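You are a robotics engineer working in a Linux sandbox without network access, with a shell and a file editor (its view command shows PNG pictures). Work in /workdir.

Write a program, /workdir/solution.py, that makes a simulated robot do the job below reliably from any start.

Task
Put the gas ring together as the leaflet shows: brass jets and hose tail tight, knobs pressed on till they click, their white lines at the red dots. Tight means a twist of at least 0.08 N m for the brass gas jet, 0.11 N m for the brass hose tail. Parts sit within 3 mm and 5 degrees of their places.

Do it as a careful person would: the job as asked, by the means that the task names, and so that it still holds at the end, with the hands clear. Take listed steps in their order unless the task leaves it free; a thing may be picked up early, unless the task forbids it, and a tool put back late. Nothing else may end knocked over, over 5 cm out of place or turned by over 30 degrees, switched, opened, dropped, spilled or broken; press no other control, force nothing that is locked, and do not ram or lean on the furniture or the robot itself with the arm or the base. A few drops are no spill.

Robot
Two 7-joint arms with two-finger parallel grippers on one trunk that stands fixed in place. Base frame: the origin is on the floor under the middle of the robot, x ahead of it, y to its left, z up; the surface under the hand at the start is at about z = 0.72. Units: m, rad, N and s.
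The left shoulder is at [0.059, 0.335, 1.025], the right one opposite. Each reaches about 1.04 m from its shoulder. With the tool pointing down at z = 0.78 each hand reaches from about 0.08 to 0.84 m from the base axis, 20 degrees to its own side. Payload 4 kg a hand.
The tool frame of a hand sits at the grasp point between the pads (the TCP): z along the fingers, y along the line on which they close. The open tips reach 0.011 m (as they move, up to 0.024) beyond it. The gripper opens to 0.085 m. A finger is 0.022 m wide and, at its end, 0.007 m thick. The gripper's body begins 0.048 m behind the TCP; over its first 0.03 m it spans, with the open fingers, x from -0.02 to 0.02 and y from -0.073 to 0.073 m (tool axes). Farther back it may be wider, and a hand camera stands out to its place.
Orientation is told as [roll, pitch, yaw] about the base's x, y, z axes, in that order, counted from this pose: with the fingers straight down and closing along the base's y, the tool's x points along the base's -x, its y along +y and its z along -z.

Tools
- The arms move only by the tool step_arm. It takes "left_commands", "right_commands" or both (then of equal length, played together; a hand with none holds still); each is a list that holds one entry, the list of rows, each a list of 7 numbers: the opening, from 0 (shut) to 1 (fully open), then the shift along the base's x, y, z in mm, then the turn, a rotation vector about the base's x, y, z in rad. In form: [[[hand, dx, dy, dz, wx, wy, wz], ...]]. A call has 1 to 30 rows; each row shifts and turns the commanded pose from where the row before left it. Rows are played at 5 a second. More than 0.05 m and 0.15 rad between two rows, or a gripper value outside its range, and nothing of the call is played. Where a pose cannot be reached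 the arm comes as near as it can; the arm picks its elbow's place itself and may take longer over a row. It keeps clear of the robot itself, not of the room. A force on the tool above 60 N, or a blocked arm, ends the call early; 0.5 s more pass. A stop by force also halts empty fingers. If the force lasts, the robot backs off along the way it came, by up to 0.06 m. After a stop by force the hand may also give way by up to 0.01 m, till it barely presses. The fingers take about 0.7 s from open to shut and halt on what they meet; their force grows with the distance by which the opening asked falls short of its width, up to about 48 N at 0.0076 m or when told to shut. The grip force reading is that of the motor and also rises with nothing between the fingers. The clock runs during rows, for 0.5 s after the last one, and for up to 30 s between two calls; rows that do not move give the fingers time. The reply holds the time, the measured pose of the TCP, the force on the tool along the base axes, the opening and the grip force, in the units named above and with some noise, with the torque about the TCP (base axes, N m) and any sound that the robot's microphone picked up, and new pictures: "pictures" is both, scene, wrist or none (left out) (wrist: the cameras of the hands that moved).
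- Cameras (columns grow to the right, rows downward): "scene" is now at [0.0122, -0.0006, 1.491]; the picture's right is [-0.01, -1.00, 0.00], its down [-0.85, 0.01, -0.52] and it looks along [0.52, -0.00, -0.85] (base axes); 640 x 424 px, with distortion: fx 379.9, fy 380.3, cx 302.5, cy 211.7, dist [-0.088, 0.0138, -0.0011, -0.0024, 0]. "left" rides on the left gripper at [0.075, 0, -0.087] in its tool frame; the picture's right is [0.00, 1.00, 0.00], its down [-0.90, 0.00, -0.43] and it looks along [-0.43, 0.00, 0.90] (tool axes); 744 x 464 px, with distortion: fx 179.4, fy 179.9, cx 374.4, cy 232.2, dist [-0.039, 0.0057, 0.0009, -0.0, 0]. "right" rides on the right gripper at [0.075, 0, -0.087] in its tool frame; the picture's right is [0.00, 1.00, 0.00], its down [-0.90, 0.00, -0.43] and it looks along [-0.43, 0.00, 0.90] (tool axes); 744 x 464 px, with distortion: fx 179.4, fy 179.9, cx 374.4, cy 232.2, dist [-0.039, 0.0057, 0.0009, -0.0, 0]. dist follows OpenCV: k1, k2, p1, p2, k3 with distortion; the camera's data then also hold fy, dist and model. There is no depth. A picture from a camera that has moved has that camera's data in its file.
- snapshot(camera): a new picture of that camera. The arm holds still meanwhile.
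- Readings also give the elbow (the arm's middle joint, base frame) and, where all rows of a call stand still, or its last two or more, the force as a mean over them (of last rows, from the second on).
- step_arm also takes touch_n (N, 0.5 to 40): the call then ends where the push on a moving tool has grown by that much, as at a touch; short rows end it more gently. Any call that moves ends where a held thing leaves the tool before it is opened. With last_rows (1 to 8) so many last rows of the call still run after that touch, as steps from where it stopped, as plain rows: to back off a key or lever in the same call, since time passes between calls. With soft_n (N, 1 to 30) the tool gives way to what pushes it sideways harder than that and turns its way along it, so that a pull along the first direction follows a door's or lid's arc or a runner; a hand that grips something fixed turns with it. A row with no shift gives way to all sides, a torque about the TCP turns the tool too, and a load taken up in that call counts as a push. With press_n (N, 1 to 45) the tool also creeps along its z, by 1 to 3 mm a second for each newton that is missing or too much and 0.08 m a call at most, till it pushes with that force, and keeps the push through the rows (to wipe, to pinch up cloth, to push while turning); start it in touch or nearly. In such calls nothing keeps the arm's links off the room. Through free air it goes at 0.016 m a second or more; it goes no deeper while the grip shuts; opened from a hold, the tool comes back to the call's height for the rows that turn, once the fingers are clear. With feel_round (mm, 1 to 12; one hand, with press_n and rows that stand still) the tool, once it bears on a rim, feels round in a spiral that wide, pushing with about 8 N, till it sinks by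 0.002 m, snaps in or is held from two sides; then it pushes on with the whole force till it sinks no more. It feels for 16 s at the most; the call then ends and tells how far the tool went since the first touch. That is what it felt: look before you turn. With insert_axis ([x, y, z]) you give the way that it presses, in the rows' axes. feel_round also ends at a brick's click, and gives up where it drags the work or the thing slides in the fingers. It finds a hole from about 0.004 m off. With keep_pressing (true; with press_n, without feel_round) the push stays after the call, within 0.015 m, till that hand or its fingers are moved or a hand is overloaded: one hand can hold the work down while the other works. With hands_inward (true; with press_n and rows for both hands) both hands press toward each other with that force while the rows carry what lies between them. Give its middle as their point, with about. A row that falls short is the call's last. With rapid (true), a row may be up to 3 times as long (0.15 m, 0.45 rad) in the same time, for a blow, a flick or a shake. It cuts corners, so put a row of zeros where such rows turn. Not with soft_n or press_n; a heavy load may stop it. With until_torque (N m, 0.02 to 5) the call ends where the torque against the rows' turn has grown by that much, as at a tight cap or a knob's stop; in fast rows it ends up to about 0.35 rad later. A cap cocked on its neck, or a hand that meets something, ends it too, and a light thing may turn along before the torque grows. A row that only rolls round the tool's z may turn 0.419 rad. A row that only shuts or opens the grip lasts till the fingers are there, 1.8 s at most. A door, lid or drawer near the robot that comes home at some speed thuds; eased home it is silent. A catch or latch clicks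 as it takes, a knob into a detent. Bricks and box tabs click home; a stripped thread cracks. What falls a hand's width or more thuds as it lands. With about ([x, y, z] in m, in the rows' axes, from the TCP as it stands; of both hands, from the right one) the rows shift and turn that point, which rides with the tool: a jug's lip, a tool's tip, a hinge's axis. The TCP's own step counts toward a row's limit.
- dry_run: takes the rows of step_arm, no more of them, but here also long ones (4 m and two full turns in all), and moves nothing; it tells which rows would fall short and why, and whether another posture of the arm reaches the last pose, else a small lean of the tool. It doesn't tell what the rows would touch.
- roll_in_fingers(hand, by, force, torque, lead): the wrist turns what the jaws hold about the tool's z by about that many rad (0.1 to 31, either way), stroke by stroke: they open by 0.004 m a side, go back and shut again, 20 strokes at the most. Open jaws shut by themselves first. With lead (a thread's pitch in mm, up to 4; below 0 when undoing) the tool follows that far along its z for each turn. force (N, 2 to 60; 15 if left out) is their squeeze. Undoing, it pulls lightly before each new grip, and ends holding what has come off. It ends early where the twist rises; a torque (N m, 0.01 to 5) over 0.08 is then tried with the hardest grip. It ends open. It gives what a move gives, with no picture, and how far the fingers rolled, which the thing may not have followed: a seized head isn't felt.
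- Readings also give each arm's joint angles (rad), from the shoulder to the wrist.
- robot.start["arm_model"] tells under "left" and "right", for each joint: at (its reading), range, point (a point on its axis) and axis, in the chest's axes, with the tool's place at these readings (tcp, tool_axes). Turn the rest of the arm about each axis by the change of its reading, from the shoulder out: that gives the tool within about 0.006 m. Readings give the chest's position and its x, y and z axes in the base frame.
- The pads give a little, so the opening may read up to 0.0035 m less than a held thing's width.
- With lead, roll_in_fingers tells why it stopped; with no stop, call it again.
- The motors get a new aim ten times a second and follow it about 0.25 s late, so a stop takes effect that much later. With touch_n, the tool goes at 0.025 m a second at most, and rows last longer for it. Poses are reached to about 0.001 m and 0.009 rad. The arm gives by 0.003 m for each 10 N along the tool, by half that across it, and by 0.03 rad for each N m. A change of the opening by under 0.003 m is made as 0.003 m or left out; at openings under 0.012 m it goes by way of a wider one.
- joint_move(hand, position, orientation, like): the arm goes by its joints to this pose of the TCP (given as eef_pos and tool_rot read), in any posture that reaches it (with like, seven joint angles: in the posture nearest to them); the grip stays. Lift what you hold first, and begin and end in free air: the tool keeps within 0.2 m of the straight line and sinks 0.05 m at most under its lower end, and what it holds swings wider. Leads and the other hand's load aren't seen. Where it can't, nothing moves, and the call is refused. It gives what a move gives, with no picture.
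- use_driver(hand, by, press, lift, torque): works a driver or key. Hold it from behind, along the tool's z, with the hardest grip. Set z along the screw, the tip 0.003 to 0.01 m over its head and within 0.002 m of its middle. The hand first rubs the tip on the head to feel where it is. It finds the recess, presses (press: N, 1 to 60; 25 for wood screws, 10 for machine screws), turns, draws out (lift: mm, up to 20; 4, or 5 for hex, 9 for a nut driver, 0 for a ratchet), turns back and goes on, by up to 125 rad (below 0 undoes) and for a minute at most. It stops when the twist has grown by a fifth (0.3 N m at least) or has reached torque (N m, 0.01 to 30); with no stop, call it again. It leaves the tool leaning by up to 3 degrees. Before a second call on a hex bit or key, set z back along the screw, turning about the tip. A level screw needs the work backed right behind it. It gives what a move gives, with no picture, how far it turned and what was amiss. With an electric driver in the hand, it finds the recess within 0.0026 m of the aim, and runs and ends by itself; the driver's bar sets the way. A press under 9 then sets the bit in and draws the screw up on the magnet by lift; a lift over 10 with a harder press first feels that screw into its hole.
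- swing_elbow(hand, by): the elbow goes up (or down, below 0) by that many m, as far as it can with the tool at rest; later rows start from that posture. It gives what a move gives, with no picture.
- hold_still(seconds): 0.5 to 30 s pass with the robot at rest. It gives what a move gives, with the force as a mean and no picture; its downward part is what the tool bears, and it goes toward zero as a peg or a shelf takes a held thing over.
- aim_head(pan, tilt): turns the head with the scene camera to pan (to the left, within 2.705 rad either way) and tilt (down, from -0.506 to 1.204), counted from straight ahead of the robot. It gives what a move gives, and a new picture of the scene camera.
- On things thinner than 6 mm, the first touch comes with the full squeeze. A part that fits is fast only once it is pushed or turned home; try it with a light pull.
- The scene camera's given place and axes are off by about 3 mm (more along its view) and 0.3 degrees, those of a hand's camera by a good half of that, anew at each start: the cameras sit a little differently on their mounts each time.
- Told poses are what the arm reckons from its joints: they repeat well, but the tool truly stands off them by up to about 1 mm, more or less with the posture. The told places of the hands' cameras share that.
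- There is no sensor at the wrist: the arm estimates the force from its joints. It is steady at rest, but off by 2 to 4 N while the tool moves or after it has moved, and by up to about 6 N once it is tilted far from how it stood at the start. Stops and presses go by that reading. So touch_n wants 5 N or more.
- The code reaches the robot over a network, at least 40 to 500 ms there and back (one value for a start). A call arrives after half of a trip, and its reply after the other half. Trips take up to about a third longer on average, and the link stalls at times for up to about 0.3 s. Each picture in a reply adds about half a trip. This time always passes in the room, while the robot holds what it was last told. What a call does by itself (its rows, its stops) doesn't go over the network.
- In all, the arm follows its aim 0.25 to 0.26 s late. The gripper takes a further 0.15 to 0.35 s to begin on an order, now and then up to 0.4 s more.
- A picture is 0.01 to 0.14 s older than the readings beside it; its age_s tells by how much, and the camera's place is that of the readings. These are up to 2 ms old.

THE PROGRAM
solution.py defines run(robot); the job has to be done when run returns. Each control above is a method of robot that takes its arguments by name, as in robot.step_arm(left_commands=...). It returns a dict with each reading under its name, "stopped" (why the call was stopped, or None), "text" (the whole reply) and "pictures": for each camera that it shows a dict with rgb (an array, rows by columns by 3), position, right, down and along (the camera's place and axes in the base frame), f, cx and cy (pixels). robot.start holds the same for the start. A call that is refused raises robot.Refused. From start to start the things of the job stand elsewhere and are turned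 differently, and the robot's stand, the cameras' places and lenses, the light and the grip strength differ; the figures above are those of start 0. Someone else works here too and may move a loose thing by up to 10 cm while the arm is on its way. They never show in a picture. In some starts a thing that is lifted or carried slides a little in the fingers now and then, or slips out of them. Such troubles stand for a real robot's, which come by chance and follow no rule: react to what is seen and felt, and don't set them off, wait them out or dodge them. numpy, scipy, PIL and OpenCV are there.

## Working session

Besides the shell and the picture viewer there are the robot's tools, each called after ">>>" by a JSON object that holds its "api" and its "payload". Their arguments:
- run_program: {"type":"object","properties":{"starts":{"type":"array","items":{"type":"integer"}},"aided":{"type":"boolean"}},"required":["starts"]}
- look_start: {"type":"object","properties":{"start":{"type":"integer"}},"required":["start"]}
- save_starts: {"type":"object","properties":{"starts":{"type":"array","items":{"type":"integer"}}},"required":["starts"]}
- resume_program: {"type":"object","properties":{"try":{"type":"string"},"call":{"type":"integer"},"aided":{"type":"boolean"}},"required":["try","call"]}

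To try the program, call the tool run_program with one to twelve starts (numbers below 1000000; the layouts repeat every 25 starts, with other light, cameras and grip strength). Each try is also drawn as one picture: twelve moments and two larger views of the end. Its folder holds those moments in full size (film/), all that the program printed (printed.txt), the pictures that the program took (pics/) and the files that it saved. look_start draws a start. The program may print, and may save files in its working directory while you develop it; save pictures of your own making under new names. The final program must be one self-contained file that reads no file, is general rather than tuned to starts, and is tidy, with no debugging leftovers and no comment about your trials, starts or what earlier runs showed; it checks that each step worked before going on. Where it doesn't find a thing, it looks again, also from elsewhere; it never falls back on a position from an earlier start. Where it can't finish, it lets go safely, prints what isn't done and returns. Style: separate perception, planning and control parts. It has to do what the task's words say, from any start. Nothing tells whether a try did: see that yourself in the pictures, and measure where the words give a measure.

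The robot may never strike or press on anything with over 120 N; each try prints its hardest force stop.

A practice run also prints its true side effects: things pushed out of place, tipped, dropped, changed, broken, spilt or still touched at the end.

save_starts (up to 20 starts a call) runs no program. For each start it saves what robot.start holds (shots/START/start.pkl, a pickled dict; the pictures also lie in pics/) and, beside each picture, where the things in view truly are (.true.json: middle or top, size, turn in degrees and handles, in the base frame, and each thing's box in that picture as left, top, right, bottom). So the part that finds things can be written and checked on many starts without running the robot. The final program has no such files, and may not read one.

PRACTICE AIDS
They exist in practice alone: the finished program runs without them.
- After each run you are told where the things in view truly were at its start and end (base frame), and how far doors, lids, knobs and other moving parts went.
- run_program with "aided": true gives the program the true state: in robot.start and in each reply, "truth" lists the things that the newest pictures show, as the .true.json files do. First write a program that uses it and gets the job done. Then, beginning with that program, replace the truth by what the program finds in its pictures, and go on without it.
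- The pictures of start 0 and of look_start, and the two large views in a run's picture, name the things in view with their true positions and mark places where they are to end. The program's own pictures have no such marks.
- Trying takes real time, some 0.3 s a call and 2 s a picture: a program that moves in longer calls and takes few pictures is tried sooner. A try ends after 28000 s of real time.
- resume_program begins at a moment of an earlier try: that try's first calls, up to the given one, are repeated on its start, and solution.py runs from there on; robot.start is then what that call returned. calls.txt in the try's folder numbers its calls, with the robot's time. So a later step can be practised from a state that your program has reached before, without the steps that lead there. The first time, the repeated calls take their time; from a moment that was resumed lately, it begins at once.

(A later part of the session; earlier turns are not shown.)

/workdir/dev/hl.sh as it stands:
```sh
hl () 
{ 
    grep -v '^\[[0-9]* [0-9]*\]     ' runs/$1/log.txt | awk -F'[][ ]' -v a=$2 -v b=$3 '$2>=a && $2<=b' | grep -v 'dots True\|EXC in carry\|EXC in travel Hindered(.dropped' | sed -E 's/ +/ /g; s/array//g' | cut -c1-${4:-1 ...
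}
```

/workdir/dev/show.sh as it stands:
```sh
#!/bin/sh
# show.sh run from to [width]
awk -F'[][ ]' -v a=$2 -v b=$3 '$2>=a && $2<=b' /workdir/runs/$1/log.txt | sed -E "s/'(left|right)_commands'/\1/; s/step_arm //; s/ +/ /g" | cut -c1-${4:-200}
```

>>> {"api": "run_program", "payload": {"starts": [144,145,149,151,153,160], "aided": true}}

```text
start 144: the program ran to its end; ended at 1300 s after 475 calls; force stops 0; side effects: none; picture: runs/020_start144/film.png
truly, at the start (base frame, m): burner drip ring middle [0.535, 0.435, 0.737], turned 47.0 degrees; burner throat middle [0.854, 0.225, 0.739], turned 115.0 degrees; large flame crown middle [0.688, -0.192, 0.736], turned -166.0 degrees; large burner cap middle [0.501, 0.296, 0.734], turned 71.0 degrees; round pan support middle [0.721, 0.46, 0.763], turned -106.0 degrees; burner drip ring middle [0.521, -0.369, 0.737], turned 145.0 degrees; burner throat middle [0.834, -0.194, 0.739], turned -125.0 degrees; small flame crown middle [0.706, 0.283, 0.736], turned -26.0 degrees; small burner cap middle [0.515, -0.234, 0.737], turned 115.0 degrees; round pan support middle [0.723, -0.319, 0.763], turned -90.0 degrees; brass gas jet middle [0.543, 0.103, 0.739], turned -90.0 degrees; gas ring knob middle [0.515, 0.155, 0.74], turned -95.0 degrees; brass gas jet middle [0.481, -0.061, 0.729], turned 34.0 degrees; gas ring knob middle [0.549, -0.161, 0.74], turned -35.0 degrees; brass hose tail middle [0.537, -0.022, 0.739], turned -142.0 degrees; table gas ring middle [0.693, 0.043, 0.761], turned -90.0 degrees
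truly, at the end (base frame, m): burner drip ring middle [0.717, 0.14, 0.779], turned -15.0 degrees; burner throat middle [0.718, 0.14, 0.795], turned -98.0 degrees; large flame crown middle [0.718, 0.139, 0.815], turned -104.0 degrees; large burner cap middle [0.718, 0.139, 0.822], turned -44.0 degrees; round pan support middle [0.718, 0.139, 0.805], turned 180.0 degrees; burner drip ring middle [0.718, -0.053, 0.779], turned 145.0 degrees; burner throat middle [0.717, -0.054, 0.795], turned -109.0 degrees; small flame crown middle [0.718, -0.054, 0.815], turned -167.0 degrees; small burner cap middle [0.717, -0.054, 0.822], turned 47.0 degrees; round pan support middle [0.717, -0.055, 0.805], turned -91.0 degrees; brass gas jet middle [0.543, 0.103, 0.739], turned -90.0 degrees; gas ring knob middle [0.515, 0.155, 0.74], turned -95.0 degrees; brass gas jet middle [0.481, -0.061, 0.729], turned 34.0 degrees; gas ring knob middle [0.549, -0.161, 0.74], turned -35.0 degrees; brass hose tail middle [0.536, -0.022, 0.739], turned -144.0 degrees
The gas ring is put together.
[475 1299] end; cpu 158 rss 527

start 145: the program ran to its end; ended at 1187 s after 476 calls; force stops 0; side effects: none; picture: runs/020_start145/film.png
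truly, at the start (base frame, m): burner drip ring middle [0.599, 0.424, 0.737], turned 122.0 degrees; burner throat middle [0.796, 0.313, 0.749], turned -28.0 degrees; large flame crown middle [0.675, -0.197, 0.736], turned -90.0 degrees; large burner cap middle [0.575, 0.305, 0.737], turned -90.0 degrees; round pan support middle [0.777, 0.442, 0.761], turned 4.0 degrees; burner drip ring middle [0.523, -0.38, 0.737], turned -82.0 degrees; burner throat middle [0.76, -0.192, 0.749], turned -90.0 degrees; small flame crown middle [0.52, 0.233, 0.736], turned -107.0 degrees; small burner cap middle [0.515, -0.18, 0.737], turned -151.0 degrees; round pan support middle [0.723, -0.319, 0.763], turned -90.0 degrees; brass gas jet middle [0.519, 0.062, 0.739], turned -121.0 degrees; gas ring knob middle [0.547, 0.17, 0.74], turned -4.0 degrees; brass gas jet middle [0.521, -0.044, 0.739], turned -76.0 degrees; gas ring knob middle [0.521, -0.113, 0.74], turned 168.0 degrees; brass hose tail middle [0.514, 0.022, 0.738], turned -169.0 degrees; table gas ring middle [0.693, 0.043, 0.761], turned -90.0 degrees
truly, at the end (base frame, m): burner drip ring middle [0.717, 0.139, 0.779], turned -87.0 degrees; burner throat middle [0.718, 0.14, 0.795], turned 66.0 degrees; large flame crown middle [0.718, 0.139, 0.815], turned 165.0 degrees; large burner cap middle [0.717, 0.14, 0.822], turned 177.0 degrees; round pan support middle [0.717, 0.14, 0.805], turned -90.0 degrees; burner drip ring middle [0.718, -0.055, 0.779], turned -81.0 degrees; burner throat middle [0.717, -0.055, 0.795], turned -119.0 degrees; small flame crown middle [0.717, -0.055, 0.815], turned 116.0 degrees; small burner cap middle [0.717, -0.055, 0.822], turned 140.0 degrees; round pan support middle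 [0.718, -0.054, 0.805], turned -90.0 degrees; brass gas jet middle [0.519, 0.062, 0.739], turned -121.0 degrees; gas ring knob middle [0.547, 0.17, 0.74], turned -4.0 degrees; brass gas jet middle [0.521, -0.044, 0.739], turned -76.0 degrees; gas ring knob middle [0.521, -0.113, 0.74], turned 168.0 degrees; brass hose tail middle [0.514, 0.022, 0.738], turned -169.0 degrees
[325 824] SWEEP
The gas ring is put together.
[476 1187] end; cpu 173 rss 567

start 149: the program ran to its end; ended at 1391 s after 554 calls; force stops 0; side effects: none; picture: runs/020_start149/film.png
truly, at the start (base frame, m): burner drip ring middle [0.551, 0.367, 0.737], turned -105.0 degrees; burner throat middle [0.845, 0.156, 0.739], turned -148.0 degrees; large flame crown middle [0.675, -0.297, 0.736], turned -90.0 degrees; large burner cap middle [0.551, 0.236, 0.737], turned 26.0 degrees; round pan support middle [0.752, 0.321, 0.763], turned 135.0 degrees; burner drip ring middle [0.568, -0.432, 0.737], turned -90.0 degrees; burner throat middle [0.76, -0.292, 0.749], turned -90.0 degrees; small flame crown middle [0.675, 0.183, 0.736], turned -90.0 degrees; small burner cap middle [0.522, -0.285, 0.737], turned 87.0 degrees; round pan support middle [0.723, -0.419, 0.763], turned -90.0 degrees; brass gas jet middle [0.534, -0.012, 0.739], turned 69.0 degrees; gas ring knob middle [0.501, 0.107, 0.737], turned -159.0 degrees; brass gas jet middle [0.529, -0.163, 0.739], turned -125.0 degrees; gas ring knob middle [0.531, -0.217, 0.74], turned -152.0 degrees; brass hose tail middle [0.563, -0.075, 0.739], turned -178.0 degrees; table gas ring middle [0.693, -0.057, 0.761], turned -90.0 degrees
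truly, at the end (base frame, m): burner drip ring middle [0.716, 0.04, 0.779], turned -179.0 degrees; burner throat middle [0.717, 0.041, 0.795], turned -92.0 degrees; large flame crown middle [0.716, 0.042, 0.815], turned -2.0 degrees; large burner cap middle [0.716, 0.042, 0.822], turned -45.0 degrees; round pan support middle [0.717, 0.04, 0.805], turned 90.0 degrees; burner drip ring middle [0.717, -0.153, 0.779], turned -90.0 degrees; burner throat middle [0.717, -0.153, 0.795], turned 105.0 degrees; small flame crown middle [0.718, -0.152, 0.815], turned -51.0 degrees; small burner cap middle [0.718, -0.153, 0.822], turned -44.0 degrees; round pan support middle [0.717, -0.154, 0.805], turned 90.0 degrees; brass gas jet middle [0.534, -0.012, 0.739], turned 69.0 degrees; gas ring knob middle [0.501, 0.107, 0.736], turned -160.0 degrees; brass gas jet middle [0.529, -0.163, 0.739], turned -125.0 degrees; gas ring knob middle [0.531, -0.217, 0.74], turned -152.0 degrees; brass hose tail middle [0.563, -0.078, 0.739], turned -138.0 degrees
[256 660] SWEEP
[439 1103] SWEEP
The gas ring is put together.
[554 1391] end; cpu 207 rss 559

start 151: the program ran to its end; ended at 2924 s after 1263 calls; force stops 0; side effects: none; picture: runs/020_start151/film.png
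truly, at the start (base frame, m): burner drip ring middle [0.561, 0.465, 0.737], turned 2.0 degrees; burner throat middle [0.847, 0.315, 0.739], turned -109.0 degrees; large flame crown middle [0.675, -0.197, 0.736], turned -90.0 degrees; large burner cap middle [0.555, 0.305, 0.737], turned -33.0 degrees; round pan support middle [0.76, 0.465, 0.761], turned -46.0 degrees; burner drip ring middle [0.551, -0.347, 0.737], turned -87.0 degrees; burner throat middle [0.845, -0.188, 0.739], turned -7.0 degrees; small flame crown middle [0.675, 0.283, 0.736], turned -90.0 degrees; small burner cap middle [0.574, -0.232, 0.737], turned -157.0 degrees; round pan support middle [0.723, -0.319, 0.763], turned -90.0 degrees; brass gas jet middle [0.518, 0.134, 0.739], turned 165.0 degrees; gas ring knob middle [0.532, 0.209, 0.74], turned 33.0 degrees; brass gas jet middle [0.553, 0.001, 0.739], turned -117.0 degrees; gas ring knob middle [0.543, -0.132, 0.74], turned -119.0 degrees; brass hose tail middle [0.56, 0.076, 0.739], turned -1.0 degrees; table gas ring middle [0.693, 0.043, 0.761], turned -90.0 degrees
truly, at the end (base frame, m): burner drip ring middle [0.717, 0.131, 0.783], turned -64.0 degrees; burner throat middle [0.732, 0.272, 0.749], turned -74.0 degrees; large flame crown middle [0.62, 0.272, 0.736], turned 88.0 degrees; large burner cap middle [0.603, 0.031, 0.779], turned 127.0 degrees; round pan support middle [0.717, 0.113, 0.809], turned 0.0 degrees; burner drip ring middle [0.718, -0.063, 0.783], turned -87.0 degrees; burner throat middle [0.581, -0.238, 0.749], turned -114.0 degrees; small flame crown middle [0.541, -0.069, 0.736], turned -97.0 degrees; small burner cap middle [0.679, -0.205, 0.737], turned 5.0 degrees; round pan support middle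 [0.622, 0.393, 0.763], turned -45.0 degrees; brass gas jet middle [0.518, 0.134, 0.739], turned 165.0 degrees; gas ring knob middle [0.532, 0.209, 0.74], turned 33.0 degrees; brass gas jet middle [0.553, 0.001, 0.739], turned -117.0 degrees; gas ring knob middle [0.543, -0.132, 0.74], turned -119.0 degrees; brass hose tail middle [0.56, 0.074, 0.739], turned -34.0 degrees
([-5.1, -0.3])], []]
[496 1149] dots False [[array([-7.7, -5.7]), array([-2.8,  0.6])], []]
[500 1156] dots False [[array([-5.1,  0.4]), array([-3.3, -4. ])], []]
[506 1168] SWEEP
[526 1218] SWEEP
[546 1267] SWEEP
[568 1324] dots False [[array([-2.7,  1.2])], []]
[572 1333] dots False [[array([-5.7,  2.6])], [array([-6.3, -3. ])]]
[574 1337] GAVE UP Unfinished("the left drip ring can't be found")
[595 1386] dots False [[], [array([-2. ,  3.9])]]
[599 1395] dots False [[], [array([-5.3,  2. ]), array([-3.9,  5.9])]]
[607 1414] dots False [[], [array([-2.3,  3.4])]]
[611 1423] dots False [[], [array([-4.7,  1.8]), array([-4. ,  5.8])]]
[613 1427] SWEEP
[635 1479] dots False [[array([6.7, 5.1]), array([ 5. , -3.6])], []]
[639 1487] dots False [[array([1.2, 3.1])], []]
[645 1501] dots False [[], [array([-7.2,  2.4])]]
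[647 1506] SWEEP
[667 1548] SWEEP
[691 1609] dots False [[], [array([-2.1,  2.3])]]
[695 1617] dots False [[array([-3.6,  4.8])], [array([-4.6,  0.5]), array([-4.5,  4.6])]]
[719 1675] dots False [[array([-1.8,  6. ])], [array([-2.9,  1.3])]]
[723 1684] dots False [[], [array([-4.9,  0.9]), array([-4. ,  4.6])]]
[739 1715] dots False [[array([2.2, 9.3])], [array([1.9, 2.8]), None]]
[745 1728] dots False [[], [array([-3.6,  5.2])]]
[755 1757] dots False [[], [array([-4.8,  3.8])]]
[772 1794] dots False [[array([-5.1,  6.5])], [None]]
[776 1802] dots False [[], [array([-3.8,  6.2])]]
[796 1842] dots False [[array([-4. , 11.5])], [array([-4.6,  5.7])]]
[804 1865] dots False [[array([-3.6,  5.7])], [array([-3.6,  1. ])]]
[808 1874] dots False [[array([-7. ,  4.5])], [array([-5.2,  3.8])]]
[810 1878] SWEEP
[830 1924] SWEEP
[850 1970] SWEEP
[870 2016] GAVE UP Unfinished("the right drip ring can't be found")
[940 2206] dots False [[array([-3.8,  4.1])], [array([-3.6, -1.3])]]
[944 2214] dots False [[array([-3.9, -0.1])], []]
[973 2268] dots False [[array([-3.3,  4. ])], [array([-3.6, -0.9])]]
[977 2276] dots False [[array([-3.7, -0.3])], []]
[1005 2328] dots False [[array([-3.3,  4.2])], [array([-3.7, -0.9])]]
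[1009 2336] dots False [[array([-3.5, -0. ])], []]
[1038 2392] dots False [[array([-2. ,  3.1])], [array([-1.9, -2.5])]]
[1065 2440] GAVE UP Unfinished("the left pan support can't be placed: it slips from the fingers")
[1097 2528] dots False [[array([-2.7,  7.5])], [array([-3.7,  3. ])]]
[1260 2918] GAVE UP Unfinished("the right pan support can't be placed: it slips from the fingers")
The gas ring is put together.
[1263 2924] end; cpu 333 rss 631

start 153: the program ran to its end; ended at 947 s after 412 calls; force stops 0; side effects: none; picture: runs/020_start153/film.png
truly, at the start (base frame, m): burner drip ring middle [0.611, 0.422, 0.737], turned 3.0 degrees; burner throat middle [0.839, 0.177, 0.739], turned 103.0 degrees; large flame crown middle [0.675, -0.197, 0.736], turned -90.0 degrees; large burner cap middle [0.502, 0.28, 0.734], turned -120.0 degrees; round pan support middle [0.806, 0.449, 0.76], turned 55.0 degrees; burner drip ring middle [0.538, -0.369, 0.737], turned -81.0 degrees; burner throat middle [0.824, -0.198, 0.739], turned -118.0 degrees; small flame crown middle [0.698, 0.266, 0.736], turned -4.0 degrees; small burner cap middle [0.56, -0.262, 0.737], turned 5.0 degrees; round pan support middle [0.725, -0.338, 0.763], turned 170.0 degrees; brass gas jet middle [0.564, 0.1, 0.739], turned 46.0 degrees; gas ring knob middle [0.54, 0.183, 0.74], turned -115.0 degrees; brass gas jet middle [0.543, -0.017, 0.739], turned -90.0 degrees; gas ring knob middle [0.527, -0.076, 0.74], turned -47.0 degrees; brass hose tail middle [0.478, 0.11, 0.729], turned -69.0 degrees; table gas ring middle [0.693, 0.043, 0.761], turned -90.0 degrees
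truly, at the end (base frame, m): burner drip ring middle [0.718, 0.14, 0.779], turned -42.0 degrees; burner throat middle [0.717, 0.14, 0.795], turned 14.0 degrees; large flame crown middle [0.718, 0.14, 0.815], turned -53.0 degrees; large burner cap middle [0.718, 0.14, 0.822], turned 141.0 degrees; round pan support middle [0.717, 0.141, 0.805], turned 0.0 degrees; burner drip ring middle [0.717, -0.055, 0.779], turned -98.0 degrees; burner throat middle [0.718, -0.055, 0.795], turned -98.0 degrees; small flame crown middle [0.718, -0.054, 0.815], turned 70.0 degrees; small burner cap middle [0.717, -0.055, 0.822], turned -16.0 degrees; round pan support middle [0.718, -0.054, 0.805], turned 180.0 degrees; brass gas jet middle [0.564, 0.1, 0.739], turned 46.0 degrees; gas ring knob middle [0.54, 0.183, 0.74], turned -115.0 degrees; brass gas jet middle [0.543, -0.017, 0.739], turned -90.0 degrees; gas ring knob middle [0.527, -0.076, 0.74], turned -47.0 degrees; brass hose tail middle [0.478, 0.11, 0.729], turned -69.0 degrees
The gas ring is put together.
[412 947] end; cpu 146 rss 531

start 160: the program ran to its end; ended at 1322 s after 545 calls; force stops 0; side effects: none; picture: runs/020_start160/film.png
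truly, at the start (base frame, m): burner drip ring middle [0.558, 0.462, 0.737], turned 46.0 degrees; burner throat middle [0.85, 0.276, 0.739], turned -142.0 degrees; large flame crown middle [0.675, -0.147, 0.736], turned -90.0 degrees; large burner cap middle [0.535, 0.32, 0.737], turned 33.0 degrees; round pan support middle [0.794, 0.464, 0.763], turned -5.0 degrees; burner drip ring middle [0.542, -0.313, 0.737], turned 175.0 degrees; burner throat middle [0.823, -0.138, 0.739], turned 173.0 degrees; small flame crown middle [0.667, 0.526, 0.736], turned -176.0 degrees; small burner cap middle [0.549, -0.142, 0.737], turned -104.0 degrees; round pan support middle [0.723, -0.269, 0.763], turned -90.0 degrees; brass gas jet middle [0.535, 0.136, 0.739], turned 32.0 degrees; gas ring knob middle [0.54, 0.233, 0.74], turned -115.0 degrees; brass gas jet middle [0.521, 0.053, 0.739], turned -31.0 degrees; gas ring knob middle [0.539, -0.021, 0.74], turned 124.0 degrees; brass hose tail middle [0.543, 0.093, 0.748], turned -90.0 degrees; table gas ring middle [0.693, 0.093, 0.761], turned -90.0 degrees
truly, at the end (base frame, m): burner drip ring middle [0.717, 0.189, 0.779], turned -15.0 degrees; burner throat middle [0.718, 0.19, 0.795], turned -30.0 degrees; large flame crown middle [0.719, 0.19, 0.815], turned -11.0 degrees; large burner cap middle [0.718, 0.19, 0.822], turned 76.0 degrees; round pan support middle [0.717, 0.189, 0.805], turned -90.0 degrees; burner drip ring middle [0.718, -0.003, 0.779], turned 163.0 degrees; burner throat middle [0.717, -0.005, 0.795], turned -179.0 degrees; small flame crown middle [0.717, -0.004, 0.815], turned -109.0 degrees; small burner cap middle [0.717, -0.005, 0.822], turned -81.0 degrees; round pan support middle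 [0.717, -0.004, 0.805], turned -90.0 degrees; brass gas jet middle [0.535, 0.136, 0.739], turned 32.0 degrees; gas ring knob middle [0.54, 0.233, 0.74], turned -115.0 degrees; brass gas jet middle [0.521, 0.053, 0.739], turned -31.0 degrees; gas ring knob middle [0.539, -0.021, 0.74], turned 124.0 degrees; brass hose tail middle [0.543, 0.093, 0.748], turned -90.0 degrees
[159 417] SWEEP
[325 820] SWEEP
[496 1220] dots False [[], [None]]
[539 1309] dots False [[array([-0.6, -0. ])], [None]]
The gas ring is put together.
[545 1322] end; cpu 198 rss 660
```

```bash
cd /workdir; source dev/hl.sh; hl 020_start151 0 110 200 | head -70; dev/show.sh 020_start151 0 24 220
```

```text
[7 21] calibrate (([-0.5, 0.8, -3.2, -0.2, 1. , 0.4]), ([693.3, 42.6, 772.6]), np.float64(-0.18))
[15 46] calibrate (([-1.1, -0.2, -1.2, -1.6, -0. , 0.4]), ([694.4, 43.9, 772.4]), np.float64(0.3))
[15 46] SWEEP
[34 88] take_stock
[34 88] find_parts 15 of 15
[34 88] pan support [760.1 466.1 760.1] tilt 6 yaw -0 score 0.66 TRUE err [ 0.1 1.1 -0.9] tilt 6 
[34 88] pan support [ 724.1 -317.9 763.4] tilt 0 yaw -136 score 0.62 TRUE err [1.1 1.1 0.4] tilt 
[34 88] drip ring [ 552. -346.1 737.9] tilt 0 yaw -1 score 0.62 TRUE err [1. 0.9 0.9] tilt 0 ya
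[34 88] drip ring [561.2 465.6 737.9] tilt 0 yaw 3 score 0.61 TRUE err [0.2 0.6 0.9] tilt 0 yaw 2.
[34 88] large flame crown [ 676.3 -195.7 736.4] tilt 0 yaw 1 score 0.63 TRUE err [1.3 1.3 0.4] ti
[34 88] large burner cap [555.4 305.5 737.9] tilt 0 yaw 1 score 0.59 TRUE err [0.4 0.5 0.9] tilt 0
[34 88] burner throat [847.9 316.3 739.4] tilt 0 yaw 1 score 0.67 TRUE err [0.9 1.3 0.4] tilt 0 ya
[34 88] burner throat [ 846.3 -187.2 739.4] tilt 0 yaw -5 score 0.67 TRUE err [1.3 0.8 0.4] tilt 
[34 88] small flame crown [675.8 283.7 736.4] tilt 0 yaw 0 score 0.60 TRUE err [0.8 0.7 0.4] tilt 
[34 88] small burner cap [ 575.3 -230.9 737.9] tilt 0 yaw -2 score 0.58 TRUE err [1.3 1.1 0.9] ti
[34 88] hose tail [561.2 76. 738.7] tilt 105 yaw -2 score 0.64 TRUE err [ 1.2 -0. -0.3] tilt 10
[34 88] knob [ 544.7 -131. 740.4] tilt 0 yaw 61 score 0.67 TRUE err [1.7 1. 0.4] tilt 0 yaw -11
[34 88] knob [532.6 209. 740.4] tilt 0 yaw -147 score 0.65 TRUE err [0.6 0. 0.4] tilt 0 yaw 33.0
[34 88] gas jet [518.9 134. 739.4] tilt 0 yaw 0 score 0.72 TRUE err [ 0.9 -0. 0.4] tilt 0 yaw 1
[34 88] gas jet [554.4 1.3 739.4] tilt 0 yaw -9 score 0.66 TRUE err [1.4 0.3 0.4] tilt 0 yaw -11
[34 88] ===== left drip ring
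[34 88] plan drip ring ('left', 6, 38, 38, 'seat')
[36 124] confirm view 32 drip ring [561.6 465.4 737.9] tilt 0 yaw 3 score 0.52 TRUE err [0.6 0.4 0.9] tilt 0 yaw 2.0 z [0.73, 0.745] moved [ 0.4 -0.2 0. ]
[44 139] deliver True off [-0. -0.6 -0.1] o 0.0051
[46 141] sits_on left drip ring True [0. 0. 0.]
[48 149] inspect True [33, 34] drip ring [718. 141.3 779.9] tilt 0 yaw -60 score 0.56 TRUE err [1. 0.3 0.9] tilt 0 yaw -60.0 z [0.772, 0.787]
[48 149] sits_on left drip ring True [0.1 0.3 0. ]
[48 149] ===== right drip ring
[48 149] plan drip ring ('right', 6, 38, 38, 'seat')
[51 161] confirm view 35 drip ring [ 552.2 -345.5 737.9] tilt 0 yaw -0 score 0.55 TRUE err [1.2 1.5 0.9] tilt 0 yaw -87.0 z [0.73, 0.745] moved [0.1 0.6 0. ]
[59 176] deliver True off [ 0.2 -0.7 -0.4] o 0.006
[61 178] sits_on right drip ring True [0. 0. 0.]
[63 185] inspect True [36, 37] drip ring [719.1 -52.9 779.9] tilt 0 yaw 0 score 0.50 TRUE err [1.1 1.1 0.9] tilt 0 yaw -87.0 z [0.772, 0.787]
[63 185] sits_on right drip ring True [0.2 0.1 0. ]
[63 185] ===== left burner throat
[63 185] plan burner throat ('left', 46, 19, 19, 'seat')
[65 195] confirm view 38 burner throat [848.2 315.7 739.4] tilt 0 yaw 1 score 0.53 TRUE err [1.2 0.7 0.4] tilt 0 yaw -109.0 z [0.72, 0.758] moved [ 0.4 -0.6 0. ]
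[69 204] DROP burner throat row 9 at [718.7 141.1 813. ]
[69 204] deliver False off [ 0.8 0.1 36.6] o 0.0759
[69 204] deliver False off [-129.6 -174.6 92.6] o 0.0759
[72 209] SEARCH left burner throat [718.6 141.1 832. ]
[76 217] find_parts 0 of 3
[76 217] SWEEP
[95 260] find_parts 1 of 3
[95 260] burner throat [693.3 117.8 800.5] tilt 63 yaw -5 score 0.60 TRUE err [1.3 0.8 0.5] tilt 63
[100 279] inspect True [61, 62, 63, 64] burner throat [692.9 117.5 800.7] tilt 63 yaw -5 score 0.58 TRUE err [0.9 0.5 0.7] tilt 63 yaw -105.0 z [0.766, 0.833]
[100 279] FOUND burner throat [692.9 117.5 800.7] tilt 63 yaw -5 score 0.58 TRUE err [0.9 0.5 0.7] tilt 63 yaw -105.0 z [0.766, 0.833]
[100 279] plan burner throat ('left', 46, 35, 28, (([631.6, 43.4, 772.4]), 0))
[101 283] confirm view 65 burner throat [692.9 117.5 800.4] tilt 63 yaw -5 score 0.58 TRUE err [0.9 0.5 0.4] tilt 63 yaw -105.0 z [0.766, 0.833] moved [-0. -0. -0.3]
[110 299] deliver True off [ 0.5 0.2 -0.4] o 0.0447
[1 3] {left: 13} [399.6 360.2 980.3] [0.002, -0.003, 1.744] F [-0.2, -1.2, -0.4] T [0.2, -0.08, 0.02] o 0.0852 0.1 q [-0.173, 0.161, -0.096, 1.911, 0.021, 1.073, 1.466] 
[2 6] {right: 11, 'pictures': 'wrist'} [606.4 65.1 852.3] [0.054, -0.489, -0.363] F [0.8, 1.2, -1.7] T [-0.1, 0.02, -0.13] o 0.0852 0.1 q [0.606, 0.93, -0.428, 1.237, 0.965, 1.004, 1.417] 
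[3 8] {right: 6, 'pictures': 'wrist'} [641.5 51.7 847.7] [0.042, -0.03, -0.349] F [-0.1, 0.7, -1.3] T [-0.07, 0.01, 0.08] o 0.0852 0.0 q [0.403, 1.161, -0.67, 0.672, 0.623, 1.384, 1.988] 
[4 11] {right: 14, 'pictures': 'wrist'} [607.7 37.5 846. ] [-0.005, 0.003, -1.924] F [0.0, 0.2, -1.2] T [0.08, 0.06, 0.04] o 0.0852 0.1 q [0.442, 1.058, -0.426, 0.831, 0.375, 1.312, 0.457] 
[5 15] {right: 14, 'pictures': 'wrist'} [587.9 76.3 847.6] [0.004, -0.005, 2.801] F [-0.4, 0.0, -1.4] T [0.12, -0.25, 0.0] o 0.0852 0.0 q [0.618, 1.047, -0.105, 0.782, 0.091, 1.321, -1.035] 
[6 18] {right: 13, 'pictures': 'wrist'} [615.2 89.3 848.4] [-0.075, -0.07, 1.393] F [-0.9, 0.8, 0.6] T [-0.08, -0.14, 0.0] o 0.0852 0.0 q [0.7, 1.031, 0.152, 0.813, -0.134, 1.203, -2.339] 
[7 21] {right: 14, 'pictures': 'wrist'} [572.8 47.3 847.4] [-0.347, 0.154, 2.941] F [-0.7, 0.7, -1.1] T [0.0, -0.15, -0.13] o 0.0852 0.1 q [0.356, 0.784, -0.353, 1.496, 0.195, 0.548, -0.89] 
[7 21] calibrate (array([-0.5, 0.8, -3.2, -0.2, 1. , 0.4]), array([693.3, 42.6, 772.6]), np.float64(-0.18))
[8 25] {right: 12} [ 398.8 -320.4 980.5] [-0.004, 0.002, -1.745] F [-0.4, 1.1, -0.7] T [-0.19, 0.05, 0.06] o 0.0852 0.1 q [-0.82, 0.305, -1.058, 1.894, 0.293, 1.114, 1.045] 
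[9 28] joint_move {'hand': 'right', 'position': [0.4, -0.3204877625973327, 0.98], 'orientation': [0.0, 0.0, -1.7453292519943293], 'like': [0.0, 0.16, 0.0, 1.9, 0.0, 1.07, 1.45]} [ 399.8 -320.4 979.7] [0.0, -0.003, -1.747
[10 31] {left: 13, 'pictures': 'wrist'} [608.7 59.8 852.3] [0.037, -0.489, 0.344] F [-2.6, -0.8, 2.5] T [0.06, -0.02, -0.13] o 0.0852 0.1 q [0.571, 0.775, -0.166, 1.504, 0.808, 0.805, 1.553] 
[11 33] {left: 6, 'pictures': 'wrist'} [644.6 75.3 847.1] [-0.007, 0.005, 0.345] F [-1.5, -0.1, 0.2] T [0.09, -0.17, -0.12] o 0.0852 0.1 q [0.22, 1.007, -0.48, 0.965, 0.415, 1.251, 2.169] 
[12 37] {left: 14, 'pictures': 'wrist'} [606.9 93.1 847.3] [0.0, -0.003, 1.923] F [-0.3, -1.3, 0.2] T [0.06, -0.02, -0.21] o 0.0852 0.1 q [0.344, 0.862, -0.131, 1.189, 0.113, 1.101, 0.738] 
[13 40] {left: 14, 'pictures': 'wrist'} [587.3 55.2 847.5] [0.006, 0.0, -2.791] F [-1.0, -1.2, 1.1] T [0.14, -0.19, -0.09] o 0.0852 0.0 q [0.597, 0.852, 0.243, 1.215, -0.208, 1.096, -0.689] 
[14 43] {left: 12, 'pictures': 'wrist'} [620.9 35.2 846.1] [0.0, 0.002, -1.401] F [-1.3, -1.8, 1.1] T [0.1, -0.19, -0.14] o 0.0852 0.1 q [0.709, 0.983, 0.552, 1.016, -0.475, 1.257, -1.962] 
[15 46] {left: 14, 'pictures': 'wrist'} [568.5 79.1 846.7] [0.322, 0.213, -2.93] F [-0.8, -0.9, 0.8] T [-0.05, -0.19, 0.0] o 0.0852 0.1 q [0.346, 0.628, -0.04, 1.772, -0.332, 0.408, -0.269] 
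[15 46] calibrate (array([-1.1, -0.2, -1.2, -1.6, -0. , 0.4]), array([694.4, 43.9, 772.4]), np.float64(0.3))
[15 46] SWEEP
[16 52] {left: 24, 'pictures': 'wrist'} [788.8 144.5 866.9] [-0.298, -0.325, 0.483] F [-2.9, -0.3, 0.9] T [-0.12, -0.42, -0.11] o 0.0 38.1 q [-0.009, 1.005, -0.602, 1.063, 0.689, 0.798, 2.077] 
[17 54] {left: 6, 'pictures': 'wrist'} [787. 291.5 868. ] [-0.225, -0.377, 0.48] F [-1.3, -0.5, 1.9] T [0.12, -0.15, -0.09] o 0.0 38.5 q [-0.229, 0.951, -0.599, 1.182, 0.71, 0.747, 2.217] 
[18 56] {left: 6, 'pictures': 'wrist'} [787.5 438.3 870. ] [-0.145, -0.417, 0.471] F [-1.7, 0.0, 0.9] T [-0.03, -0.23, -0.09] o 0.0 38.6 q [-0.428, 0.965, -0.613, 1.15, 0.721, 0.763, 2.419] 
[19 57] {left: 5, 'pictures': 'wrist'} [694.5 442.2 873.2] [-0.053, -0.168, 0.435] F [-0.9, -0.9, 1.3] T [0.04, -0.04, 0.05] o 0.0 38.4 q [-0.485, 0.918, -0.667, 1.182, 0.611, 1.051, 2.515] 
[20 59] {left: 6, 'pictures': 'wrist'} [694. 288.6 872.6] [-0.082, -0.152, 0.447] F [-1.3, 0.0, 0.2] T [-0.13, -0.16, -0.2] o 0.0 38.6 q [-0.241, 0.894, -0.644, 1.22, 0.599, 1.031, 2.258] 
[21 61] {left: 6, 'pictures': 'wrist'} [695.4 134.8 871.5] [-0.124, -0.12, 0.447] F [-0.3, -0.4, 1.1] T [-0.05, -0.17, -0.1] o 0.0 38.6 q [0.026, 0.956, -0.628, 1.077, 0.576, 1.091, 2.084] 
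[22 63] {left: 6, 'pictures': 'wrist'} [558.4 126.1 870.1] [-0.003, -0.002, 0.431] F [-0.4, 0.0, 0.8] T [0.01, -0.18, -0.29] o 0.0 38.4 q [0.031, 0.801, -0.653, 1.415, 0.511, 1.093, 1.939] 
[23 65] {left: 7, 'pictures': 'wrist'} [558.5 287.1 871. ] [0.005, 0.004, 0.44] F [-0.3, -0.3, 0.8] T [0.04, -0.13, -0.13] o 0.0 38.9 q [-0.311, 0.74, -0.675, 1.552, 0.513, 1.04, 2.199] 
[24 67] {left: 6, 'pictures': 'wrist'} [558.2 446.3 870.1] [-0.005, -0.003, 0.438] F [-0.3, -2.2, 0.7] T [0.16, 0.01, -0.13] o 0.0 38.6 q [-0.63, 0.761, -0.689, 1.522, 0.527, 1.047, 2.515] 
```

```bash
cd /workdir; source dev/hl.sh; hl 020_start151 110 330 190 | head -90
```

```text
[110 299] deliver True off [ 0.5 0.2 -0.4] o 0.0447
[114 306] inspect True [66, 67] burner throat [632. 43. 791.4] tilt 0 yaw 60 score 0.58 TRUE err [1. 1. 0.4] tilt 0 yaw -57.0 z [0.772, 0.81]
[114 306] RECHECK ['left drip ring', 'right drip ring']
[114 306] ===== left drip ring
[114 306] sits_on left drip ring True [0. 0. 0.]
[114 306] sits_on left drip ring True [0. 0. 0.]
[115 310] inspect True [68] drip ring [716.9 140.5 779.9] tilt 0 yaw 1 score 0.54 TRUE err [0.9 0.5 0.9] tilt 0 yaw -60.0 z [0.772, 0.787]
[115 310] sits_on left drip ring True [-1. -0.5 0. ]
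[115 310] ===== right drip ring
[115 310] sits_on right drip ring True [0. 0. 0.]
[115 310] sits_on right drip ring True [0. 0. 0.]
[117 313] inspect True [69, 70] drip ring [719.5 -53.3 779.9] tilt 0 yaw -0 score 0.48 TRUE err [1.5 0.7 0.9] tilt 0 yaw -87.0 z [0.772, 0.787]
[117 313] sits_on right drip ring True [ 0.6 -0.3 0. ]
[117 313] recheck done
[117 313] plan burner throat ('left', 46, 10, 10, 'seat')
[118 319] confirm view 71 burner throat [632.5 42.8 791.4] tilt 0 yaw 60 score 0.61 TRUE err [1.5 0.8 0.4] tilt 0 yaw -57.0 z [0.772, 0.81] moved [ 0.5 -0.2 0. ]
[126 333] deliver True off [-0. -0.3 0.2] o 0.0456
[128 335] sits_on left burner throat True [0. 0. 0.]
[130 339] inspect True [72, 73] burner throat [717.4 140.7 795.4] tilt 0 yaw 75 score 0.50 TRUE err [0.4 0.7 0.4] tilt 0 yaw -40.0 z [0.776, 0.814]
[130 339] sits_on left burner throat True [-0.4 -0.3 0. ]
[130 339] ===== right burner throat
[130 339] plan burner throat ('right', 46, 19, 19, 'seat')
[132 346] confirm view 74 burner throat [ 846.1 -186.5 739.4] tilt 0 yaw -5 score 0.53 TRUE err [1.1 1.5 0.4] tilt 0 yaw -7.0 z [0.72, 0.758] moved [-0.2 0.7 0. ]
[136 355] DROP burner throat row 9 at [718.7 -53.4 813.2]
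[136 355] deliver False off [-0.2 -0.4 36.8] o 0.0747
[136 355] deliver False off [-127.4 133.1 92.8] o 0.0747
[139 360] SEARCH right burner throat [718.8 -53.4 832.2]
[143 368] find_parts 1 of 3
[143 368] burner throat [752.1 -57.9 800.5] tilt 63 yaw 3 score 0.61 TRUE err [1.1 1.1 0.5] tilt 63 
[147 381] inspect True [79, 80, 81, 82] burner throat [752.4 -57.8 800.2] tilt 65 yaw 3 score 0.52 TRUE err [1.4 1.2 0.2] tilt 63 yaw 21.0 z [0.766, 0.833]
[147 381] FOUND burner throat [752.4 -57.8 800.2] tilt 65 yaw 3 score 0.52 TRUE err [1.4 1.2 0.2] tilt 63 yaw 21.0 z [0.766, 0.833]
[147 381] plan burner throat ('right', 46, 16, 61, (([626.4, 43.4, 776.9]), 16))
[148 385] confirm view 83 burner throat [752.7 -57.9 800.4] tilt 68 yaw 2 score 0.46 TRUE err [1.7 1.1 0.4] tilt 63 yaw 21.0 z [0.766, 0.833] moved [ 0.3 -0.1 0.2]
[157 400] deliver True off [-0.1 0.4 -0.2] o 0.0456
[161 408] inspect True [84, 85] burner throat [630.4 43.8 791.4] tilt 0 yaw -15 score 0.60 TRUE err [1.4 0.8 0.4] tilt 0 yaw -7.0 z [0.772, 0.81]
[161 408] RECHECK ['left burner throat', 'right drip ring']
[161 408] ===== left burner throat
[161 408] sits_on left burner throat True [0. 0. 0.]
[161 408] sits_on left burner throat True [0. 0. 0.]
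[164 416] inspect True [86, 87] burner throat [717.4 141.1 795.4] tilt 0 yaw -0 score 0.51 TRUE err [0.4 1.1 0.4] tilt 0 yaw -40.0 z [0.776, 0.814]
[164 416] sits_on left burner throat True [-0.5 0.1 0. ]
[164 416] ===== right drip ring
[164 416] sits_on right drip ring True [0. 0. 0.]
[164 416] sits_on right drip ring True [0. 0. 0.]
[167 426] inspect True [88, 89] drip ring [719.1 -54. 779.9] tilt 0 yaw 1 score 0.53 TRUE err [ 1.1 -0. 0.9] tilt 0 yaw -87.0 z [0.772, 0.787]
[167 426] sits_on right drip ring True [ 0.2 -1.1 0. ]
[167 426] recheck done
[167 426] plan burner throat ('right', 46, 10, 10, 'seat')
[169 436] confirm view 90 burner throat [630. 43.8 791.4] tilt 0 yaw -15 score 0.59 TRUE err [1. 0.8 0.4] tilt 0 yaw -7.0 z [0.772, 0.81] moved [-0.4 0. 0. ]
[177 450] deliver True off [-0.1 -0.5 0. ] o 0.0456
[179 452] sits_on right burner throat True [0. 0. 0.]
[181 456] inspect True [91, 92] burner throat [719. -53.5 795.4] tilt 0 yaw -15 score 0.48 TRUE err [1. 1.5 0.4] tilt 0 yaw -7.0 z [0.776, 0.814]
[181 456] sits_on right burner throat True [ 0.2 -0.6 0. ]
[181 456] ===== left large flame crown
[181 456] plan large flame crown ('right', 60, 28, 28, 'seat')
[182 461] confirm view 93 large flame crown [ 676.6 -195.5 736.4] tilt 0 yaw 1 score 0.47 TRUE err [1.6 1.5 0.4] tilt 0 yaw -90.0 z [0.73, 0.742] moved [0.3 0.3 0. ]
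[186 472] DROP large flame crown row 16 at [717.8 141.4 841.6]
[186 472] deliver False off [-0. 0.4 32.2] o 0.0852
[186 472] deliver False off [ 41.2 336.9 111.2] o 0.0852
[189 478] SEARCH left large flame crown [717.8 141.4 847.6]
[193 486] find_parts 3 of 3
[193 486] large flame crown [710.6 67.1 786. ] tilt 13 yaw 2 score 0.64 TRUE err [ 1.6 1.1 -0. ] t
[193 486] large flame crown [572.8 40.4 754.1] tilt 51 yaw 13 score 0.35 TRUE err [-136.2 -25.6 -
[193 486] large flame crown [577.3 -14.3 757.7] tilt 59 yaw 6 score 0.33 TRUE err [-131.7 -80.3 -2
[197 497] inspect True [98, 99, 100, 101] large flame crown [710.5 67. 786.7] tilt 15 yaw 2 score 0.64 TRUE err [1.5 1. 0.7] tilt 16 yaw 31.0 z [0.769, 0.803]
[197 497] FOUND large flame crown [710.5 67. 786.7] tilt 15 yaw 2 score 0.64 TRUE err [1.5 1. 0.7] tilt 16 yaw 31.0 z [0.769, 0.803]
[197 497] RECHECK ['left burner throat', 'right burner throat']
[197 497] ===== left burner throat
[197 497] sits_on left burner throat True [0. 0. 0.]
[197 497] sits_on left burner throat True [0. 0. 0.]
[199 502] inspect True [102, 103] burner throat [717.7 141.4 795.4] tilt 0 yaw 0 score 0.55 TRUE err [0.7 0.4 0.4] tilt 0 yaw -40.0 z [0.776, 0.814]
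[199 502] sits_on left burner throat True [-0.2 0.4 0. ]
[199 502] ===== right burner throat
[199 502] sits_on right burner throat True [0. 0. 0.]
[199 502] sits_on right burner throat True [0. 0. 0.]
[201 506] inspect True [104, 105] burner throat [718.6 -53.9 795.4] tilt 0 yaw 0 score 0.55 TRUE err [0.6 1.1 0.4] tilt 0 yaw -7.0 z [0.776, 0.814]
[201 506] sits_on right burner throat True [-0.3 -0.9 0. ]
[201 506] recheck done
[201 506] plan large flame crown ('left', 60, 7, 19, 'seat')
[202 509] confirm view 106 large flame crown [710.4 67. 786.7] tilt 15 yaw 2 score 0.64 TRUE err [1.4 1. 0.7] tilt 16 yaw 31.0 z [0.769, 0.803] moved [-0. -0. -0.]
[210 524] deliver True off [ 0.6 -0.8 0.6] o 0.0579
[212 526] sits_on left large flame crown True [0. 0. 0.]
[214 530] inspect True [107, 108] large flame crown [718.1 140.5 815.4] tilt 0 yaw 59 score 0.62 TRUE err [1.1 0.5 0.4] tilt 0 yaw 91.0 z [0.809, 0.821]
[214 530] sits_on left large flame crown True [ 0.2 -0.6 0. ]
[214 530] ===== right small flame crown
[214 530] plan small flame crown ('left', 47, 19, 19, 'seat')
[215 533] confirm view 109 small flame crown [676.3 283.6 736.4] tilt 0 yaw 0 score 0.47 TRUE err [1.3 0.6 0.4] tilt 0 yaw -90.0 z [0.73, 0.742] moved [ 0.5 -0.1 0. ]
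[219 542] DROP small flame crown row 11 at [719.1 -53.9 834.1]
[219 542] deliver False off [ 0.2 -1. 24.7] o 0.0768
[219 542] deliver False off [ 42.8 -337.5 103.7] o 0.0768
```

```bash
cd /workdir; source dev/hl.sh; hl 020_start151 220 505 185 | grep -v 'sits_on\|=====\|find_parts\|RECHECK\|recheck' | awk '!/^\[[0-9 ]*\] (large|small|burner|drip)/' | head -80
```

```text
[222 547] SEARCH right small flame crown [719.1 -53.9 840.1]
[228 563] inspect True [114, 115] small flame crown [719.3 -52.8 815.4] tilt 0 yaw 1 score 0.59 TRUE err [1.3 1.2 0.4] tilt 0 yaw -60.0 z [0.809, 0.821]
[228 563] FOUND small flame crown [719.3 -52.8 815.4] tilt 0 yaw 1 score 0.59 TRUE err [1.3 1.2 0.4] tilt 0 yaw -60.0 z [0.809, 0.821]
[228 563] plan small flame crown ('right', 47, 10, 10, (([631.6, 43.4, 772.4]), 0))
[229 566] confirm view 116 small flame crown [719.3 -52.8 815.4] tilt 0 yaw 1 score 0.59 TRUE err [1.3 1.2 0.4] tilt 0 yaw -60.0 z [0.809, 0.821] moved [ 0. -0. 0.]
[238 580] deliver True off [-0.2 -0.8 0.1] o 0.0456
[242 586] inspect True [117, 118] small flame crown [631.9 42.9 778.4] tilt 0 yaw 31 score 0.63 TRUE err [1.9 0.9 0.4] tilt 0 yaw -30.0 z [0.772, 0.784]
[245 594] inspect True [119, 120] large flame crown [718.1 140.5 815.4] tilt 0 yaw 1 score 0.58 TRUE err [1.1 0.5 0.4] tilt 0 yaw 91.0 z [0.809, 0.821]
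[247 598] inspect True [121, 122] burner throat [718.7 -53.9 795.4] tilt 0 yaw 0 score 0.57 TRUE err [0.7 1.1 0.4] tilt 0 yaw -7.0 z [0.776, 0.814]
[247 598] plan small flame crown ('right', 47, 10, 10, 'seat')
[249 605] confirm view 123 small flame crown [631.7 43.1 778.4] tilt 0 yaw 32 score 0.59 TRUE err [1.7 1.1 0.4] tilt 0 yaw -30.0 z [0.772, 0.784] moved [-0.2 0.2 0. ]
[257 619] deliver True off [0.5 0.1 0. ] o 0.0456
[261 625] inspect True [124, 125] small flame crown [719.5 -52.9 815.4] tilt 0 yaw -1 score 0.56 TRUE err [1.5 1.1 0.4] tilt 0 yaw -61.0 z [0.809, 0.821]
[261 625] plan large burner cap ('left', 58, 0, 0, 'seat')
[263 632] confirm view 126 large burner cap [555.7 305.6 737.9] tilt 0 yaw 1 score 0.59 TRUE err [0.7 0.6 0.9] tilt 0 yaw -33.0 z [0.73, 0.745] moved [0.3 0.1 0. ]
[267 640] STOP stopped in row 8 (left hand): the held thing left the tool; the commanded pose is now the measured one
[267 640] DROP large burner cap row 8 at [659.6 200.4 841.9]
[267 640] deliver False off [-58.2 59.4 26.5] o 0.0
[267 640] deliver False off [ 103.9 -105.2 111.5] o 0.0
[270 645] SEARCH left large burner cap [659.6 200.4 849.4]
[278 664] inspect True [131, 132, 133, 134] large burner cap [625.3 290. 737.8] tilt 180 yaw -4 score 0.59 TRUE err [1.3 1. 0.8] tilt 180 yaw 75.0 z [0.73, 0.745]
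[278 664] FOUND large burner cap [625.3 290. 737.8] tilt 180 yaw -4 score 0.59 TRUE err [1.3 1. 0.8] tilt 180 yaw 75.0 z [0.73, 0.745]
[280 669] inspect True [135, 136] large flame crown [718.1 140.6 815.4] tilt 0 yaw 0 score 0.55 TRUE err [1.1 0.6 0.4] tilt 0 yaw 91.0 z [0.809, 0.821]
[282 672] inspect True [137, 138] small flame crown [719.2 -53.2 815.4] tilt 0 yaw -1 score 0.61 TRUE err [1.2 0.8 0.4] tilt 0 yaw -61.0 z [0.809, 0.821]
[282 672] plan large burner cap ('right', 58, 45, 62, (([626.5, 38.3, 798.8]), 75))
[284 681] confirm view 139 large burner cap [625.6 289.8 737.8] tilt 180 yaw -4 score 0.58 TRUE err [1.6 0.8 0.8] tilt 180 yaw 75.0 z [0.73, 0.745] moved [ 0.3 -0.2 0. ]
[293 700] deliver True off [-0.2 -0.2 -0.3] o 0.0573
[298 714] dots False [[([0.6, 0.8]), ([0.6, 0.5])], [None]]
[300 718] measure_stove None
[323 775] measure_stove None
[323 775] STOVE now [691.1 21. 772.4] -0.545096541527998
[325 778] dots False [[([ 1.3, -3.3])], [([ 2.7, -3.5])]]
[327 782] measure_stove None
[350 837] measure_stove None
[350 837] inspect True [140, 141, 157, 158] large burner cap [603.7 32.5 779.9] tilt 0 yaw -2 score 0.56 TRUE err [1.7 1.5 0.9] tilt 0 yaw 125.0 z [0.772, 0.787]
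[350 837] plan large burner cap ('left', 58, 0, 0, 'seat')
[352 844] confirm view 174 large burner cap [603.2 32.4 779.9] tilt 0 yaw -2 score 0.56 TRUE err [1.2 1.4 0.9] tilt 0 yaw 125.0 z [0.772, 0.787] moved [-0.5 -0.1 0. ]
[361 874] deliver False off [ 3.2 -0.8 6. ] o 0.0573
[366 882] deliver True off [ 0.2 0.1 -0.1] o 0.0573
[370 888] measure_stove None
[374 894] measure_stove (([-0.1, -2.5, 0. ]), np.float64(-0.66))
[374 894] STOVE now [694.4 15.7 772.4] -0.20847454479338004
[376 898] dots False [[([-3.7, 4.3]), ([ 3.4, 10.2])], []]
[378 901] measure_stove (([0.2, 0.6, 0. ]), np.float64(0.35))
[378 901] inspect True [181, 182] large burner cap [603.7 31.7 779.9] tilt 0 yaw 1 score 0.52 TRUE err [0.7 0.7 0.9] tilt 0 yaw 127.0 z [0.772, 0.787]
[380 905] dots False [[([-3.3, 3.7])], [([-2.8, -1.9])]]
[382 909] measure_stove (([-0. , 0.5, 0. ]), np.float64(0.34))
[384 913] dots False [[([-5.1, -1. ])], []]
[386 916] measure_stove (([0.2, 0.5, 0. ]), np.float64(0.29))
[386 916] inspect False [185, 186, 189, 190] large flame crown [718.7 112.6 815.4] tilt 0 yaw -0 score 0.22 TRUE err [ 1.7 -25.4 0.4] tilt 0 yaw 90.0 z [0.809, 0.821]
[386 916] SEARCH left large flame crown [718.7 112.6 815.4]
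[392 931] dots False [[([-3.5, 2.7])], [([-2.7, -3.5])]]
[394 935] measure_stove (([0.1, 0.4, 0. ]), np.float64(0.3))
[396 940] dots False [[([-6.7, 1.5]), ([-4.5, -2.2])], []]
[398 943] measure_stove (([0.2, 0.4, 0. ]), np.float64(0.17))
[398 943] inspect True [197, 198, 201, 202] large flame crown [718.2 139.3 815.9] tilt 1 yaw -1 score 0.58 TRUE err [1.2 1.3 0.9] tilt 0 yaw 90.0 z [0.809, 0.821]
[398 943] FOUND large flame crown [718.2 139.3 815.9] tilt 1 yaw -1 score 0.58 TRUE err [1.2 1.3 0.9] tilt 0 yaw 90.0 z [0.809, 0.821]
[398 943] plan large flame crown ('left', 60, 9, 10, 'seat')
[399 946] confirm view 205 large flame crown [718.2 139.3 815.9] tilt 2 yaw -0 score 0.59 TRUE err [1.2 1.3 0.9] tilt 0 yaw 90.0 z [0.809, 0.821] moved [-0. 0. 0.]
[409 978] deliver False off [ 1.4 -1.2 7.3] o 0.0579
[414 987] deliver True off [ 0.6 -0. -0.2] o 0.0579
[418 993] measure_stove (([-0. , 0.5, 0. ]), np.float64(0.34))
[420 997] dots False [[([-3. , 1.7])], [([-1.9, -4.6])]]
[422 1001] measure_stove (([0. , 0.5, 0. ]), np.float64(0.22))
[424 1005] dots False [[([-5.4, 1.9]), ([-5.3, -2.6])], []]
[426 1008] measure_stove (([-0. , 0.2, 0. ]), np.float64(0.07))
[426 1008] inspect True [208, 209, 212, 213] large flame crown [718.8 139.4 815.8] tilt 1 yaw 2 score 0.59 TRUE err [0.8 0.4 0.8] tilt 0 yaw 90.0 z [0.809, 0.821]
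[426 1008] plan large flame crown ('left', 60, 10, 10, (([621.6, 273.4, 730.4]), 0))
[427 1013] confirm view 216 large flame crown [718.9 139.4 815.8] tilt 1 yaw 3 score 0.61 TRUE err [0.9 0.4 0.8] tilt 0 yaw 90.0 z [0.809, 0.821] moved [ 0. -0. 0.]
[436 1028] deliver True off [ 0.2 -0.1 0.6] o 0.0585
[440 1034] inspect True [217, 218] large flame crown [621.6 272.8 736.4] tilt 0 yaw 0 score 0.54 TRUE err [1.6 0.8 0.4] tilt 0 yaw 88.0 z [0.73, 0.742]
[442 1038] dots False [[([-4. , -3.5]), None], []]
[444 1042] measure_stove (([0.1, 0.4, 0. ]), np.float64(0.32))
[446 1047] dots False [[([-5.6, 1.2])], [([-4.7, -4.9])]]
[448 1050] measure_stove (([-0.1, -0. , 0. ]), np.float64(0.0))
[448 1050] inspect False [219, 220, 223, 224] burner throat [718.7 112.6 795.4] tilt 0 yaw -0 score 0.19 TRUE err [ 0.7 167.6 0.4] tilt 0 yaw -7.0 z [0.776, 0.814]
[448 1050] SEARCH left burner throat [718.7 112.6 795.4]
[454 1068] dots False [[([-4.1, -5.3])], []]
[456 1072] measure_stove (([0.1, 0.1, 0. ]), np.float64(0.16))
[458 1077] dots False [[([-5.8, -0.7])], []]
```

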